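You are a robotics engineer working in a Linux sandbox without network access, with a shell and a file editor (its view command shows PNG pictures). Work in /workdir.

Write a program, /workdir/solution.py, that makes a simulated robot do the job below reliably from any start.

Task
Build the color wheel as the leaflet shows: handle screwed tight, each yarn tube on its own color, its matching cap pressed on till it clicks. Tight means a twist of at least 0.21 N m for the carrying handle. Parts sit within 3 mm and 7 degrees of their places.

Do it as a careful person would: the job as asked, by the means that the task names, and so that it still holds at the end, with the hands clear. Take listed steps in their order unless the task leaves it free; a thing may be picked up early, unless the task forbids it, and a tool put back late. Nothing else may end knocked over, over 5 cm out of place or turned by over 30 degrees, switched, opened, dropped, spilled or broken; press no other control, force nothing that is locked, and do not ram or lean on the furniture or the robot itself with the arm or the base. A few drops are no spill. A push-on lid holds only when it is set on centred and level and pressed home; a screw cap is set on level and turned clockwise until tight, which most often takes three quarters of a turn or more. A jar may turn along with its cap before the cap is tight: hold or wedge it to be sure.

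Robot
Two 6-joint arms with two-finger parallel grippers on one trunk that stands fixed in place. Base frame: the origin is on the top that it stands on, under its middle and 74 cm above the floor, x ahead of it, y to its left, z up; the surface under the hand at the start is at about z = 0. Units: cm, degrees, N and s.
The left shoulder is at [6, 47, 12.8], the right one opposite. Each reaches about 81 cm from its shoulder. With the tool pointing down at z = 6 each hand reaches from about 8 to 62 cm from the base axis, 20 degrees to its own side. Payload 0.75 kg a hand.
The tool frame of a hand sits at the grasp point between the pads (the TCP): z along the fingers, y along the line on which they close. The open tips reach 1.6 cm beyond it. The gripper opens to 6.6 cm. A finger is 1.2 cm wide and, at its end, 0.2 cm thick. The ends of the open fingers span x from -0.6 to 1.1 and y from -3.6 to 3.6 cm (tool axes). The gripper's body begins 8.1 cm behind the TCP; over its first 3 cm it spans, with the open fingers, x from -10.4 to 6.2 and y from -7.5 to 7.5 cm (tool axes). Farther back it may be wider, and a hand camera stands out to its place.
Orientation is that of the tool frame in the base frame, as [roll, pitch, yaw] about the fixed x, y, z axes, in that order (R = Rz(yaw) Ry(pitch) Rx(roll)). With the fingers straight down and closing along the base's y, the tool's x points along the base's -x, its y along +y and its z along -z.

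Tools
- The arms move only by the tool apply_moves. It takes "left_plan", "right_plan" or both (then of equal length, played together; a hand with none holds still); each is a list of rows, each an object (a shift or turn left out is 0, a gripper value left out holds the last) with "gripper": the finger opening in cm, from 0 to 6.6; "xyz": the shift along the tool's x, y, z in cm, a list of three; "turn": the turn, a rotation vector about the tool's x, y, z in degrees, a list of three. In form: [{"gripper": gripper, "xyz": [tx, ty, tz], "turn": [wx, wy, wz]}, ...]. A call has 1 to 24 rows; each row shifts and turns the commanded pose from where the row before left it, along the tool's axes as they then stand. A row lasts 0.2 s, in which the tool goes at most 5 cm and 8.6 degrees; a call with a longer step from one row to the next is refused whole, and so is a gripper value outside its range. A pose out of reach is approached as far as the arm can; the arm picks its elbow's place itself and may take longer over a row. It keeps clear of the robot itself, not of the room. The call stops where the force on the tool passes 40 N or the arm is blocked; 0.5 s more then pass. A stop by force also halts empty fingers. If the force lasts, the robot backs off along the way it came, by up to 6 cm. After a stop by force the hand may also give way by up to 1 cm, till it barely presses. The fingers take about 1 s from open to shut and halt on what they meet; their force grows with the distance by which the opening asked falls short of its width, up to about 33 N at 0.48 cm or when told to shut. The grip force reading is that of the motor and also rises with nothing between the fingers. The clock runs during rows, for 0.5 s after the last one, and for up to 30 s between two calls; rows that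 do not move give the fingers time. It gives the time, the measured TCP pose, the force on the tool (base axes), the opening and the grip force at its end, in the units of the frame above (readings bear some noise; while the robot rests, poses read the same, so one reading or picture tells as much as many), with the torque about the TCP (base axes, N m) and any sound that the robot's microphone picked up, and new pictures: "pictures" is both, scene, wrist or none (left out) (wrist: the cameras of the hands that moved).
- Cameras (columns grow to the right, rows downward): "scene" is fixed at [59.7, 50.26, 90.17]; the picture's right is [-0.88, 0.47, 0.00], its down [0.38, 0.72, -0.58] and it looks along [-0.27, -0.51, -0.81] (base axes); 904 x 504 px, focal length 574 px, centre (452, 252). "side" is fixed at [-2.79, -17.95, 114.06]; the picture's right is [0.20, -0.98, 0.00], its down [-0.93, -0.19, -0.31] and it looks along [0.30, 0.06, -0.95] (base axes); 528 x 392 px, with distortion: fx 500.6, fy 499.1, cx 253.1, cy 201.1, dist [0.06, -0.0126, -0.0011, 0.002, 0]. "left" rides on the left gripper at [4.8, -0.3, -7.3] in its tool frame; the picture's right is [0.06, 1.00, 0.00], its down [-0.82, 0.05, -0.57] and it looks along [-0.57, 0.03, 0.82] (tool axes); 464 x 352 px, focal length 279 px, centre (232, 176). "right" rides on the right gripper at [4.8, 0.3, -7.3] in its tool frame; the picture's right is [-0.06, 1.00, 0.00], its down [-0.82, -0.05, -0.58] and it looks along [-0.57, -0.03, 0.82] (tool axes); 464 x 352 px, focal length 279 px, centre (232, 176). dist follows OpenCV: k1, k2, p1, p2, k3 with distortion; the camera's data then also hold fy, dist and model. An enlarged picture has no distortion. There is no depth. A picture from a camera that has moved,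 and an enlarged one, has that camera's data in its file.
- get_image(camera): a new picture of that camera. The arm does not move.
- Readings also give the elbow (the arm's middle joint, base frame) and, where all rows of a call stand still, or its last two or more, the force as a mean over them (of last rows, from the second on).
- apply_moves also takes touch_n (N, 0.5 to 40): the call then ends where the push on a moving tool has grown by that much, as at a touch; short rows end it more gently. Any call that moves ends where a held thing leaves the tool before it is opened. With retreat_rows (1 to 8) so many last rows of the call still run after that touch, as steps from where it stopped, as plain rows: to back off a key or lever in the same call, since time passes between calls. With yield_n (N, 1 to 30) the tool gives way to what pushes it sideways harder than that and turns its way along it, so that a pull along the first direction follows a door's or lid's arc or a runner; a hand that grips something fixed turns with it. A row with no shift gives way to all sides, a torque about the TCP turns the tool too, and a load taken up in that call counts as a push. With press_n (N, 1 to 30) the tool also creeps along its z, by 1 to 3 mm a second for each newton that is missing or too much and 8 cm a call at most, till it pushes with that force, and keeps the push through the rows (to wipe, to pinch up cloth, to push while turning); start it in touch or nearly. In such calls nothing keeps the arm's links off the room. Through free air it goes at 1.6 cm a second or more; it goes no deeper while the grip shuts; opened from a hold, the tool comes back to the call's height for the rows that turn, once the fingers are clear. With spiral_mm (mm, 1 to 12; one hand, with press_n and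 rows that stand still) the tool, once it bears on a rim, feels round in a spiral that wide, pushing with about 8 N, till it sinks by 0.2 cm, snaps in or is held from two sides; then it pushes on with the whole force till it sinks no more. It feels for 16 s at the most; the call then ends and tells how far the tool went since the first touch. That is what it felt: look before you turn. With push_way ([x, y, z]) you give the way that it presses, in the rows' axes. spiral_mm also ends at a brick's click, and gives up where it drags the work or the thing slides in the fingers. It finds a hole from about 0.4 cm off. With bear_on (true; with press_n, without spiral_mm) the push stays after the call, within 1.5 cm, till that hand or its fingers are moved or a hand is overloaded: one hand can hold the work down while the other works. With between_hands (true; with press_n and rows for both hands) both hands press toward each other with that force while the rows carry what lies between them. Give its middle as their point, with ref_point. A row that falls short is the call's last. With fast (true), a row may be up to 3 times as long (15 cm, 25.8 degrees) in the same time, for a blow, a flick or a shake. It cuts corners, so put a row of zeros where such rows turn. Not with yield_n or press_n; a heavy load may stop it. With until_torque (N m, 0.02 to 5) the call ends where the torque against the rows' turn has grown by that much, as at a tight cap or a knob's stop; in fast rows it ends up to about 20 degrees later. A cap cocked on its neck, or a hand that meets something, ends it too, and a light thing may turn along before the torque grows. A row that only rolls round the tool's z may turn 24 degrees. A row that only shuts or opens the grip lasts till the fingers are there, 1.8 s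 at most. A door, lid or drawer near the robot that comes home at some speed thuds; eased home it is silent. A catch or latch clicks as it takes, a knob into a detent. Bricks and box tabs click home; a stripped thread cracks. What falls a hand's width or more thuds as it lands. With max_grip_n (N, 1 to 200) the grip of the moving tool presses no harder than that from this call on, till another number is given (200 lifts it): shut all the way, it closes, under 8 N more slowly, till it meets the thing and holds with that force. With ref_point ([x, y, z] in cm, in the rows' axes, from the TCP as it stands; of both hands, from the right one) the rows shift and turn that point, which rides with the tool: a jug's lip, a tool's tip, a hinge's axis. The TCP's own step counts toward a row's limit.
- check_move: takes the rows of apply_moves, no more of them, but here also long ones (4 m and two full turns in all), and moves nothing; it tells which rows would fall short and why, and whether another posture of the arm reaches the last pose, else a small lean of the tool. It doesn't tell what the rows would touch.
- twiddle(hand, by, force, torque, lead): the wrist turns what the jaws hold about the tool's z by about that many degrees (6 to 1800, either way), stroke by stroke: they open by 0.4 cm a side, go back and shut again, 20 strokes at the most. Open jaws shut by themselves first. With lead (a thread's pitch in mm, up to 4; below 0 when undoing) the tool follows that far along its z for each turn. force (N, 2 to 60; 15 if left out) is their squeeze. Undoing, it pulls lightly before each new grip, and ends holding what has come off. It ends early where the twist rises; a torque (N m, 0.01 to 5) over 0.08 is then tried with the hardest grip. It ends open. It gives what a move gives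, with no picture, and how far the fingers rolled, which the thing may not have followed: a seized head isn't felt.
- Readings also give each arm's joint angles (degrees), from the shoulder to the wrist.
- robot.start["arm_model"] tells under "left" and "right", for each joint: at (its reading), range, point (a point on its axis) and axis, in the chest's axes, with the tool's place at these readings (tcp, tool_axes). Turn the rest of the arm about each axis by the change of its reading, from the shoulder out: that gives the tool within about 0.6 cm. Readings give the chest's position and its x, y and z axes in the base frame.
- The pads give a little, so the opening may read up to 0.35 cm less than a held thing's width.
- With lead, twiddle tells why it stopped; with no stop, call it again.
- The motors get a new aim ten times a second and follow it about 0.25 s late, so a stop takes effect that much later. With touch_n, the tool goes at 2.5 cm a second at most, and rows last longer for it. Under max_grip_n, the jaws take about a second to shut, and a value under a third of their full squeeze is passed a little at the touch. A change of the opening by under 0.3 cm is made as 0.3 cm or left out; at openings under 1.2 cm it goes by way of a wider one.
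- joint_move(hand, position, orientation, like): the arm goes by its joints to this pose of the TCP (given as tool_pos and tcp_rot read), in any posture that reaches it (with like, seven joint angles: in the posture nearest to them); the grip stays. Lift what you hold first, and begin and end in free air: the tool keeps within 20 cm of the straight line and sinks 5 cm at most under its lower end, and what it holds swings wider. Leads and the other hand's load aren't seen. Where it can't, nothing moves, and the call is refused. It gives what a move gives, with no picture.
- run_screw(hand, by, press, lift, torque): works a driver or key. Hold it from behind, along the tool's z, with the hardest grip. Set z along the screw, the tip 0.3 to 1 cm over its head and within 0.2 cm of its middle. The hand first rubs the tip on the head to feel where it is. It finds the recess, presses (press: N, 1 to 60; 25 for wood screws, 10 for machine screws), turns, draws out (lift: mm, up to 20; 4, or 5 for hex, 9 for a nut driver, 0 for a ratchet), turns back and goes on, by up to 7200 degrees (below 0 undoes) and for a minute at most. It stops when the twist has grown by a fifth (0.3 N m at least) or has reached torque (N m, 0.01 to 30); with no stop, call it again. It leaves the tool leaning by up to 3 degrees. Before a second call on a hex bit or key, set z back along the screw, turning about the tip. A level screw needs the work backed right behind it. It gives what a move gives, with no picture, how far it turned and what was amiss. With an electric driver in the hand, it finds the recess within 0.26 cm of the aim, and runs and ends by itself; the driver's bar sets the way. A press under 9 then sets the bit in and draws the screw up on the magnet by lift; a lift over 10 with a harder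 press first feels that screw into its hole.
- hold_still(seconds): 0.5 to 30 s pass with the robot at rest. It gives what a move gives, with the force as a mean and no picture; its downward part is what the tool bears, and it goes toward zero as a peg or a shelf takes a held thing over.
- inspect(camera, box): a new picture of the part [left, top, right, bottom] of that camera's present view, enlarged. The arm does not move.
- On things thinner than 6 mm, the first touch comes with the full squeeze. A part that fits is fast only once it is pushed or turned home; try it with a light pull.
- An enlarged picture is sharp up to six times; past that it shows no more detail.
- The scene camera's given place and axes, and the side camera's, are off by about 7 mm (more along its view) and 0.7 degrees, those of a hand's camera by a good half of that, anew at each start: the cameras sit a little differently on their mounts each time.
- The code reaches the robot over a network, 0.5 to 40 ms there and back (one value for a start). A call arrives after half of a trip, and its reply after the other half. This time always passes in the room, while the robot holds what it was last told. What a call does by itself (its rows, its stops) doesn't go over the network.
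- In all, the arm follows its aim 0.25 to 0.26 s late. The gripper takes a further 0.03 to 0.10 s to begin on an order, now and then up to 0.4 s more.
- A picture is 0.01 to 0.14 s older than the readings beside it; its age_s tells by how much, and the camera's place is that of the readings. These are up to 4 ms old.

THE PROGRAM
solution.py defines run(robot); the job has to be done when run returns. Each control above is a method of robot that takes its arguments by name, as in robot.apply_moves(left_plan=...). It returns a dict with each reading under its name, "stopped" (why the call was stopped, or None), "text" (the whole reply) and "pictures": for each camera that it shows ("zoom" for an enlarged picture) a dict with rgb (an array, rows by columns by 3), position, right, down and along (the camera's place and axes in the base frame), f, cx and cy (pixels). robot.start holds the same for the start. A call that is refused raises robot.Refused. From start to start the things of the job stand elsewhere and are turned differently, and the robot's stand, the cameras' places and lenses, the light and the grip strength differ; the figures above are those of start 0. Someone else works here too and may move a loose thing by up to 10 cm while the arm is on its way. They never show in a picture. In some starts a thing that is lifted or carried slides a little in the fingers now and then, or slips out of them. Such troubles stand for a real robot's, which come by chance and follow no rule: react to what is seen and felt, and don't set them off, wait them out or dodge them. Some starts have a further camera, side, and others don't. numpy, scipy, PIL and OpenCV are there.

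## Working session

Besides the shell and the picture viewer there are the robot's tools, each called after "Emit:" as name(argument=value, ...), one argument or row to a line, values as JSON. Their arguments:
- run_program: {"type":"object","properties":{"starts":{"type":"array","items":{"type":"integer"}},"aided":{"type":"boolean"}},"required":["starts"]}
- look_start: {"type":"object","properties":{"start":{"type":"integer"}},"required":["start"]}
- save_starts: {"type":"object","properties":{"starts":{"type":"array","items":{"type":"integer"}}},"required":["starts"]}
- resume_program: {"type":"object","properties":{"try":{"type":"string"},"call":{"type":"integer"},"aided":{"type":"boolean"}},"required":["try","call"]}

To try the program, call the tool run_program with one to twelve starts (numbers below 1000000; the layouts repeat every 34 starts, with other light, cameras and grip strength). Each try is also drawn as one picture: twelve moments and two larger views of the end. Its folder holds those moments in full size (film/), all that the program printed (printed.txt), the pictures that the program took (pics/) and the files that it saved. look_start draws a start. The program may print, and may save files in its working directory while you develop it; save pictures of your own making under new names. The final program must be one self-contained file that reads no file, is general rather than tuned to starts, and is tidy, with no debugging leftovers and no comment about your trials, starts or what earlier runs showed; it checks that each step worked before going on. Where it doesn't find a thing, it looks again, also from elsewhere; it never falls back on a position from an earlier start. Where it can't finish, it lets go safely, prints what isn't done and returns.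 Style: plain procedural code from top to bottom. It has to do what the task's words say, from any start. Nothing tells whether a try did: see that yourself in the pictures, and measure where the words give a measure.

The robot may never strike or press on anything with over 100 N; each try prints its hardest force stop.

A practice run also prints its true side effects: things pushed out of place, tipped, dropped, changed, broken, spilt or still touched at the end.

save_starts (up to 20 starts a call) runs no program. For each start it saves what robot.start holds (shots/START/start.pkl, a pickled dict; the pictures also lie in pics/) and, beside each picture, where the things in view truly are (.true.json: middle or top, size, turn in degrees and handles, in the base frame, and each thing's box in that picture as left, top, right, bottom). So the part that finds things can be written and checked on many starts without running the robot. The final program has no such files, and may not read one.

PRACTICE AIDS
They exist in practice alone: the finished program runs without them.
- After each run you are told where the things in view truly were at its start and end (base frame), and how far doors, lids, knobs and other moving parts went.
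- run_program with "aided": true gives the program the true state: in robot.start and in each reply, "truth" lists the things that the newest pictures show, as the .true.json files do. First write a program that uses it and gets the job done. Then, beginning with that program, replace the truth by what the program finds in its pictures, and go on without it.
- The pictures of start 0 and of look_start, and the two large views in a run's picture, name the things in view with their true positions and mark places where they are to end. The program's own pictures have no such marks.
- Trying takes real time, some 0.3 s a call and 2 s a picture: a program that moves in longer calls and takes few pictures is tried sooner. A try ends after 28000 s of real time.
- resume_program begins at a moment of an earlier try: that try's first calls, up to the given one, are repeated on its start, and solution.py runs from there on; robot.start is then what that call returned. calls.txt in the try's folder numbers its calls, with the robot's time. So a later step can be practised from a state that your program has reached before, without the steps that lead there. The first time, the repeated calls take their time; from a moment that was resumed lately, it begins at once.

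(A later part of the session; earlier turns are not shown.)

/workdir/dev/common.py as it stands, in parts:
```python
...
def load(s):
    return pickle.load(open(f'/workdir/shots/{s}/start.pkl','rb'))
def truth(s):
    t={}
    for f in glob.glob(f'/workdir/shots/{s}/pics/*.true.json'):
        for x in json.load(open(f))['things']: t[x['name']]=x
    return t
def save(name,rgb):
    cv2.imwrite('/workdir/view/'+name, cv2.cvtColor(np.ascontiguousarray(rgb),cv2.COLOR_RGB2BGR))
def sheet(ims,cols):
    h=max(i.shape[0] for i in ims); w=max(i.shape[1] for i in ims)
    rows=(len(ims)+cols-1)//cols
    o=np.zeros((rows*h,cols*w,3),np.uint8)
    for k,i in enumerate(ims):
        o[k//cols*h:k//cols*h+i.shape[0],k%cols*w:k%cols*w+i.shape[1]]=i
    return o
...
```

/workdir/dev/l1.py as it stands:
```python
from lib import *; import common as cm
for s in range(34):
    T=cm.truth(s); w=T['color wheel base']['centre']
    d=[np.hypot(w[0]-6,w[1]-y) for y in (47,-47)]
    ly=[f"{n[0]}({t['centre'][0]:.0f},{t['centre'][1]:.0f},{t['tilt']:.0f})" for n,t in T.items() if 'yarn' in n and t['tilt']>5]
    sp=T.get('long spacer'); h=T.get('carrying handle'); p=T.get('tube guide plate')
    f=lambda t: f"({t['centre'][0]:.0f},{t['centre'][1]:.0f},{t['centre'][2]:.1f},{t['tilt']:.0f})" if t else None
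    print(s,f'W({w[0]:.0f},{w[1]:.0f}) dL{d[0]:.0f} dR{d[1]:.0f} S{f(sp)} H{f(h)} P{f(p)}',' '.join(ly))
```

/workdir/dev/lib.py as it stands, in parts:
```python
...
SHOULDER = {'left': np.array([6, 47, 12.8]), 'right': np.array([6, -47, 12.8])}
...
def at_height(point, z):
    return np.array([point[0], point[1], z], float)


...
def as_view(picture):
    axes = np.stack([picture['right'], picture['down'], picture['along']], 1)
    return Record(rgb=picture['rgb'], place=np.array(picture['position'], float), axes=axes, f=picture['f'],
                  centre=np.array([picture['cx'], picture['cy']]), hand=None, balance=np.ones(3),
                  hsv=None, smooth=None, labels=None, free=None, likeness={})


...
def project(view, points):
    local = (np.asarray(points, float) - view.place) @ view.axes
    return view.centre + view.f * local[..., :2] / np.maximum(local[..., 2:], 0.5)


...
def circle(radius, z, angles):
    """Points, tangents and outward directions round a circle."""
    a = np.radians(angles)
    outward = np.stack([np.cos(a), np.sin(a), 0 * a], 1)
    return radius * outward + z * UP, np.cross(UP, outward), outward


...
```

```bash
cd /workdir/dev; cat > s1.py <<'E'
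from common import *
import sys
ims=[]
for s in map(int,sys.argv[1:]):
    d=load(s); p=d['pictures']['scene']; p={k:(np.array(v) if isinstance(v,list) else v) for k,v in p.items()}
    ims.append(p['rgb'])
save('s1.png',sheet(ims,2))
E
python s1.py 0 1 6 10 16 28; python l1.py | head -60
```

```text
0 W(26,-11) dL62 dR41 S(33,-29,2.9,0) H(45,-33,2.3,87) P(39,-49,2.3,5) r(44,1,90)
1 W(35,1) dL54 dR56 S(45,-29,2.9,0) H(40,-28,2.3,87) P(23,-28,2.1,5) o(50,21,50)
2 W(29,-10) dL62 dR44 S(23,-41,2.9,0) H(19,-34,1.8,94) P(39,-38,2.4,4) g(34,1,82) b(53,24,90)
3 W(20,-16) dL65 dR34 S(30,-30,1.5,90) H(44,-37,2.3,87) P(29,-50,2.5,5) o(53,25,90) y(52,10,90)
4 W(34,2) dL53 dR56 S(33,-22,2.9,0) H(44,-36,2.3,87) P(23,-36,2.1,5) 
5 W(32,10) dL46 dR62 S(22,-5,1.5,90) H(35,-13,2.3,87) P(24,-28,2.2,5) r(26,59,90) g(18,20,90) p(53,38,90)
6 W(25,-6) dL56 dR45 S(22,-26,2.9,0) H(31,-26,2.3,87) P(27,-42,2.4,5) g(52,20,90)
7 W(27,-10) dL61 dR42 S(22,-35,2.9,0) H(20,-43,2.2,85) P(38,-39,2.6,5) o(52,18,90) g(14,25,90) b(53,33,90)
8 W(34,7) dL49 dR61 S(46,-12,2.9,0) H(45,-27,2.3,87) P(20,-23,1.8,0) 
9 W(25,-1) dL52 dR50 S(31,-15,1.5,90) H(23,-38,2.3,87) P(38,-40,2.6,5) 
10 W(23,-4) dL54 dR46 S(27,-45,2.9,0) H(37,-24,2.0,77) P(41,-42,2.3,5) g(50,19,42) b(53,37,90)
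11 W(34,-11) dL64 dR46 S(27,-25,1.5,90) H(36,-31,2.3,87) P(35,-48,2.6,0) y(48,40,90) g(36,1,80)
12 W(22,-12) dL61 dR38 S(48,-25,1.5,90) H(41,-33,2.3,87) P(33,-48,2.6,0) y(47,40,90) b(28,40,90)
13 W(31,-8) dL60 dR46 S(39,-31,2.9,0) H(32,-28,2.3,87) P(37,-45,2.6,0) r(12,6,90) o(52,18,90) b(32,5,82)
14 W(21,9) dL41 dR58 S(22,-5,1.5,90) H(41,-21,2.3,87) P(24,-28,2.1,5) y(36,21,90) b(39,59,90)
15 W(27,-11) dL62 dR42 S(27,-52,2.9,0) H(40,-34,2.3,86) P(41,-51,2.4,5) o(43,0,90)
16 W(27,-10) dL61 dR42 S(30,-33,2.9,0) H(37,-30,2.3,87) P(35,-49,2.6,0) r(51,12,41)
17 W(31,-6) dL59 dR48 S(26,-24,2.9,0) H(27,-32,2.3,87) P(30,-45,2.6,0) r(31,44,90) o(47,5,90) g(45,46,90)
18 W(28,-12) dL63 dR42 S(42,-35,2.9,0) H(44,-42,2.3,87) P(27,-51,2.5,5) o(14,8,90)
19 W(34,-12) dL65 dR45 S(46,-33,2.9,0) H(36,-28,2.2,85) P(27,-48,2.4,5) r(49,1,90) b(35,0,81)
20 W(28,-12) dL63 dR42 S(45,-39,2.9,0) H(20,-38,2.2,84) P(34,-44,2.6,0) y(24,40,90) g(52,18,90) b(12,10,90) p(45,1,90)
21 W(26,-9) dL60 dR43 S(26,-27,1.5,90) H(35,-30,2.2,85) P(36,-49,2.6,0) g(28,41,90) p(38,40,90)
22 W(28,-14) dL64 dR40 S(22,-30,2.9,0) H(31,-33,2.3,87) P(36,-49,2.6,0) r(21,0,90) y(49,40,90) g(52,34,90) b(33,-0,84)
23 W(29,-2) dL55 dR50 S(42,-25,2.9,0) H(42,-38,2.3,87) P(25,-39,2.1,5) y(54,43,90)
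24 W(33,-8) dL61 dR47 S(16,-25,1.5,90) H(46,-24,2.2,85) P(40,-44,2.3,5) o(14,14,90) b(29,44,90)
25 W(24,6) dL44 dR56 S(22,-28,2.9,0) H(30,-20,2.3,87) P(33,-33,2.6,0) p(24,54,90)
26 W(36,-12) dL66 dR46 S(22,-45,2.9,0) H(32,-33,2.3,87) P(40,-49,2.4,5) o(36,0,82)
27 W(31,-7) dL59 dR47 S(19,-25,2.9,0) H(45,-26,2.2,85) P(33,-45,2.6,0) g(28,6,82) b(34,5,80)
28 W(31,-10) dL62 dR45 S(32,-24,1.5,90) H(22,-29,2.2,85) P(38,-47,2.6,0) r(50,8,43) p(53,20,90)
29 W(33,-11) dL64 dR45 S(32,-30,2.9,0) H(44,-29,2.2,87) P(31,-47,2.6,0) r(13,22,90) o(42,40,90)
30 W(32,-15) dL67 dR42 S(21,-33,2.9,0) H(49,-38,1.5,87) P(28,-48,2.4,5) o(52,19,90) y(24,-4,90) g(13,24,90)
31 W(20,-7) dL56 dR42 S(27,-39,2.9,0) H(45,-27,2.3,87) P(40,-45,2.5,5) r(31,44,90) g(32,6,90) b(15,30,90) p(54,37,90)
32 W(32,-5) dL58 dR49 S(21,-29,2.9,0) H(39,-25,2.2,85) P(29,-46,2.6,0) b(34,46,90)
33 W(34,8) dL48 dR61 S(46,-21,2.9,0) H(46,-13,2.2,85) P(25,-29,2.2,5) 
```

View /workdir/view/s1.png

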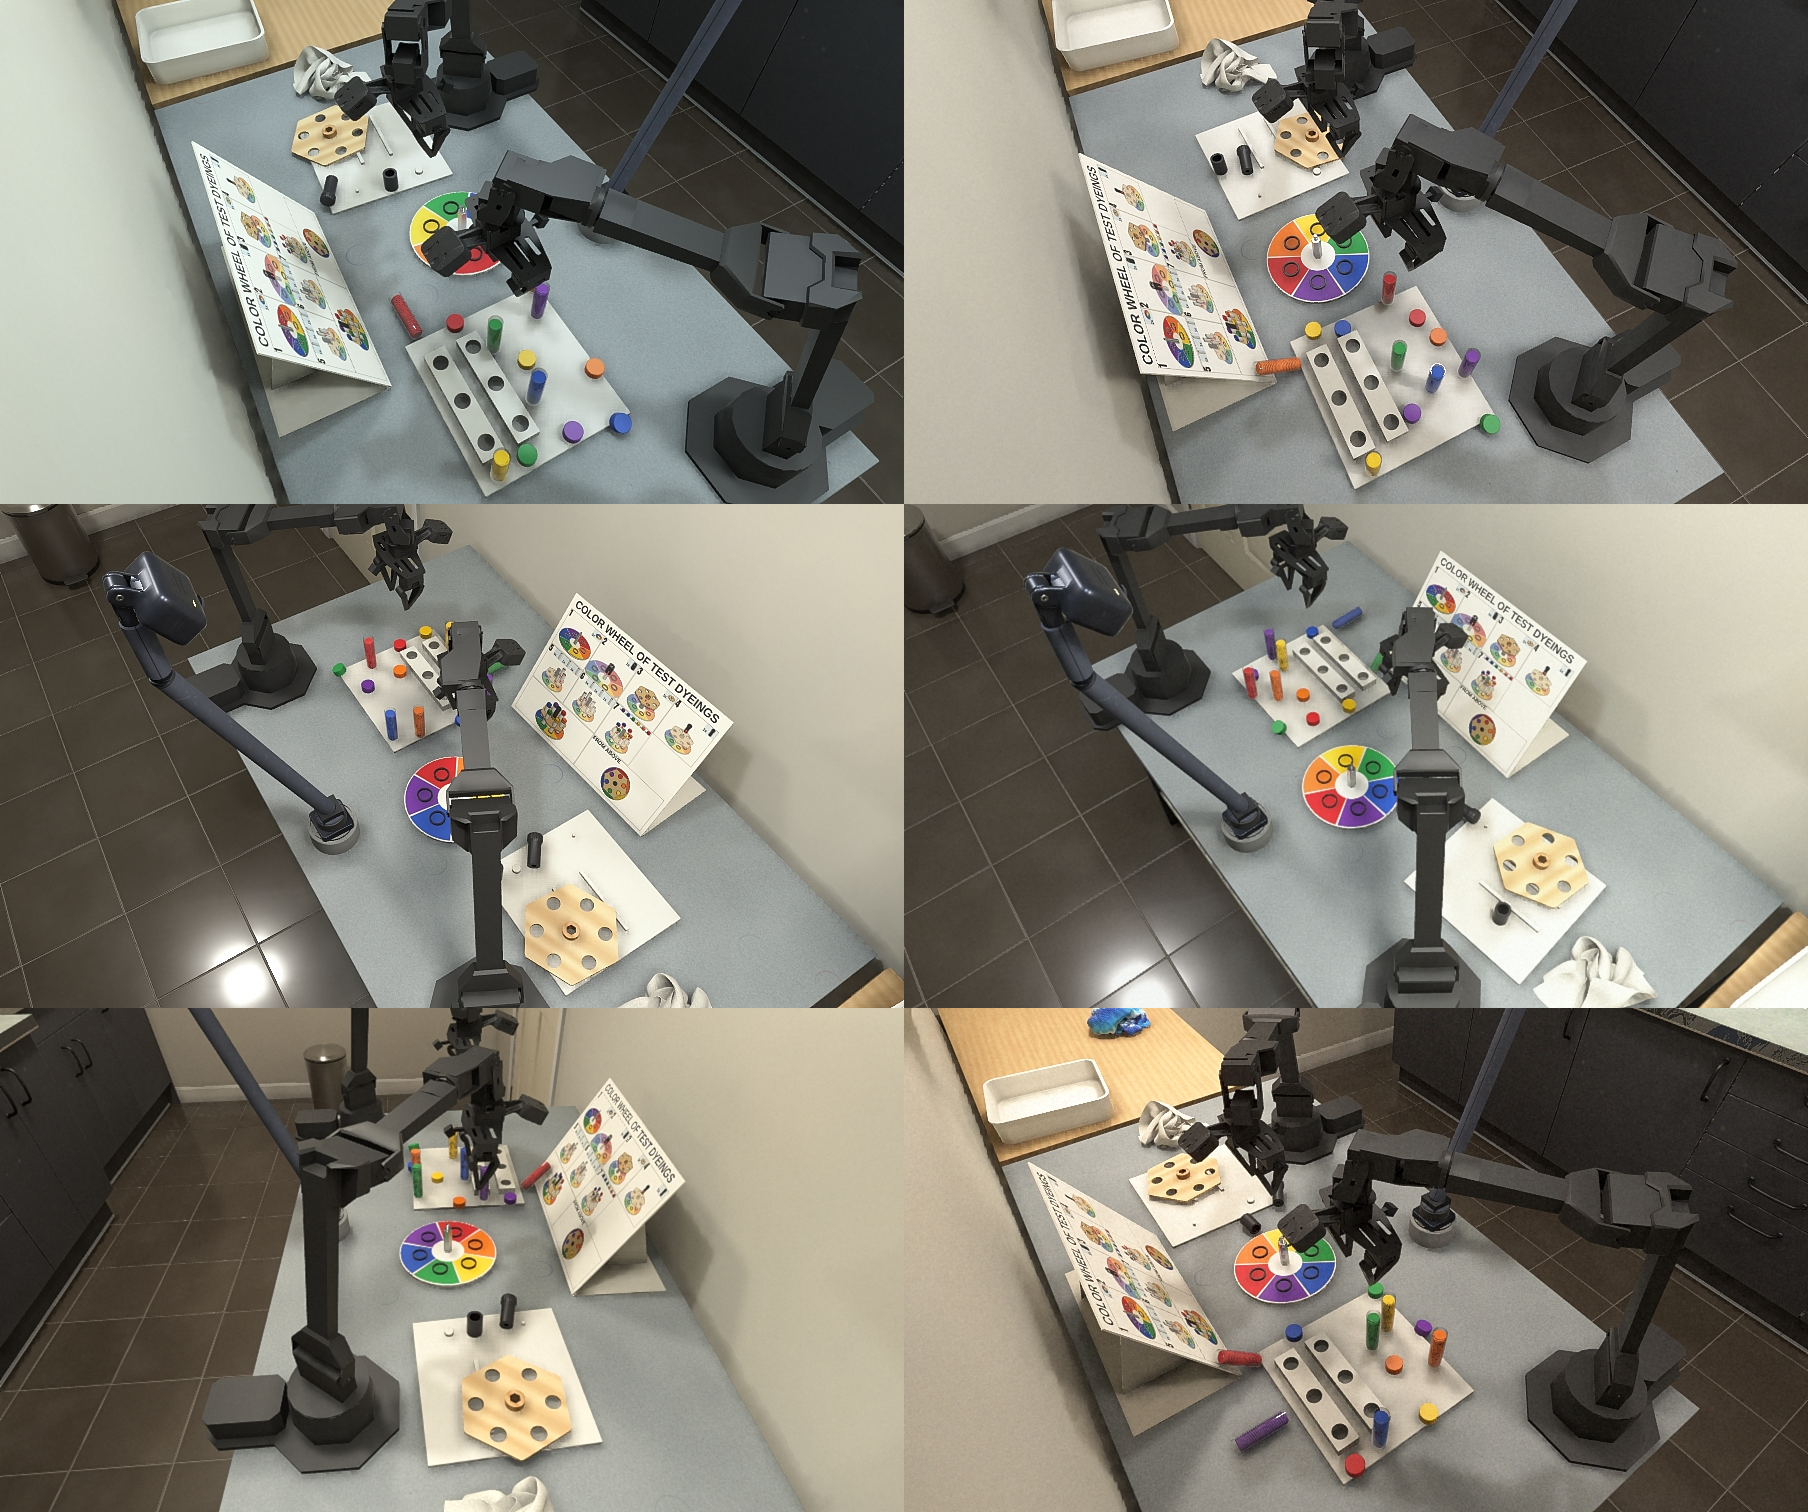

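```bash
cd /workdir/dev; python - <<'E'
from common import *
t=truth(6)
for k,v in t.items(): print(k,{a:b for a,b in v.items() if a not in('name','box')})
for s in range(34):
    t=truth(s); print(s,[(k[:6],v['centre'],v['yaw']) for k,v in t.items() if 'board' in k or 'leaf' in k or not any(w in k for w in('tube','wheel','spacer','handle'))])
E
```

```text
color wheel base {'centre': [24.8, -6.1, 4.3], 'size': [21.0, 21.0, 8.5], 'yaw': -6.0, 'tilt': 0, 'foot_top_z': [0.0, 8.5]}
long spacer {'centre': [21.8, -25.6, 2.9], 'size': [3.0, 3.0, 4.2], 'yaw': -21.0, 'tilt': 0, 'foot_top_z': [0.8, 5.0]}
tube guide plate {'centre': [27.1, -42.5, 2.4], 'size': [18.8, 16.3, 2.0], 'yaw': -66.0, 'tilt': 5, 'foot_top_z': [0.5, 4.3]}
red yarn tube {'centre': [27.6, 35.8, 5.6], 'size': [2.5, 2.5, 9.5], 'yaw': 62.0, 'tilt': 0, 'foot_top_z': [0.8, 10.3]}
orange yarn tube {'centre': [27.0, 11.9, 5.6], 'size': [2.5, 2.5, 9.5], 'yaw': -115.0, 'tilt': 0, 'foot_top_z': [0.8, 10.3]}
yellow yarn tube {'centre': [46.3, 30.2, 5.6], 'size': [2.5, 2.5, 9.5], 'yaw': 84.0, 'tilt': 0, 'foot_top_z': [0.8, 10.3]}
green yarn tube {'centre': [51.9, 19.7, 1.2], 'size': [2.5, 2.5, 9.5], 'yaw': -88.0, 'tilt': 90, 'foot_top_z': [-0.2, 2.7]}
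blue yarn tube {'centre': [21.5, 14.4, 5.6], 'size': [2.5, 2.5, 9.5], 'yaw': -60.0, 'tilt': 0, 'foot_top_z': [0.8, 10.3]}
purple yarn tube {'centre': [44.6, 11.9, 5.6], 'size': [2.5, 2.5, 9.5], 'yaw': 153.0, 'tilt': 0, 'foot_top_z': [0.8, 10.3]}
carrying handle {'centre': [31.2, -25.5, 2.3], 'size': [3.2, 3.2, 6.6], 'yaw': -128.0, 'tilt': 87, 'foot_top_z': [0.5, 4.1]}
red tube cap {'centre': [36.4, 37.7, 1.6], 'size': [3.1, 3.1, 1.6], 'yaw': -23.0, 'tilt': 0, 'foot_top_z': [0.8, 2.4]}
orange tube cap {'centre': [32.2, 30.3, 1.6], 'size': [3.1, 3.1, 1.6], 'yaw': 86.0, 'tilt': 0, 'foot_top_z': [0.8, 2.4]}
yellow tube cap {'centre': [44.0, 38.2, 1.6], 'size': [3.1, 3.1, 1.6], 'yaw': -88.0, 'tilt': 0, 'foot_top_z': [0.8, 2.4]}
green tube cap {'centre': [20.3, 38.7, 1.3], 'size': [3.1, 3.1, 1.6], 'yaw': -142.0, 'tilt': 24, 'foot_top_z': [0.0, 2.7]}
blue tube cap {'centre': [37.0, 10.4, 1.3], 'size': [3.1, 3.1, 1.6], 'yaw': -110.0, 'tilt': 25, 'foot_top_z': [-0.2, 2.9]}
purple tube cap {'centre': [23.6, 30.2, 1.6], 'size': [3.1, 3.1, 1.6], 'yaw': -101.0, 'tilt': 0, 'foot_top_z': [0.8, 2.4]}
0 []
1 []
2 []
3 []
4 []
5 []
6 []
7 []
8 []
9 []
10 []
11 []
12 []
13 []
14 []
15 []
16 []
17 []
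18 []
19 []
20 []
21 []
22 []
23 []
24 []
25 []
26 []
27 []
28 []
29 []
30 []
31 []
32 []
33 []
```

```bash
cd /workdir/dev; cat > s2.py <<'E'
from vis import *
import sys
ims=[]
for s in map(int,sys.argv[1:]):
    d=cm.load(s); v=as_view(d['pictures']['scene']); im=v.rgb.copy()
    for z in range(0,90,10):
        for k,(x,y) in enumerate(((0,0),)):
            u=project(v,[x,y,z]); cv2.circle(im,(int(u[0]),int(u[1])),3,(255,0,0),-1)
    for sh in SHOULDER.values():
        for u in project(v,circle(11,0,np.arange(0,360,15))[0]+at_height(sh,0)): cv2.circle(im,(int(u[0]),int(u[1])),2,(255,255,0),-1)
    for u in project(v,circle(6,0,np.arange(0,360,15))[0]): cv2.circle(im,(int(u[0]),int(u[1])),2,(255,255,0),-1)
    for x in range(-10,90,10):
        for y in range(-70,80,10):
            u=project(v,[x,y,0]); cv2.circle(im,(int(u[0]),int(u[1])),2 if x==50 or y==0 else 1,(0,255,255),-1)
    print(s,v.place,d['pictures'].get('side',{}).get('position'))
    ims.append(im)
cm.save('s1.png',cm.sheet(ims,2))
E
python s2.py 0 6 16 10 3 20
```

```text
0 [59.7  50.26 90.17] [ -2.79 -17.95 114.06]
6 [-15.09 -71.54 124.78] [ -5.09  -3.15 109.51]
16 [ 22.14 -94.09  75.29] [ -9.84 -18.95 110.97]
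10 [-24.   -70.94 123.32] [-25.18  -5.22 141.93]
3 [-41.33 -96.95  94.83] [-20.71 -22.18 141.25]
20 [-35.76 -81.9  109.3 ] [ -3.     9.8  113.02]
```

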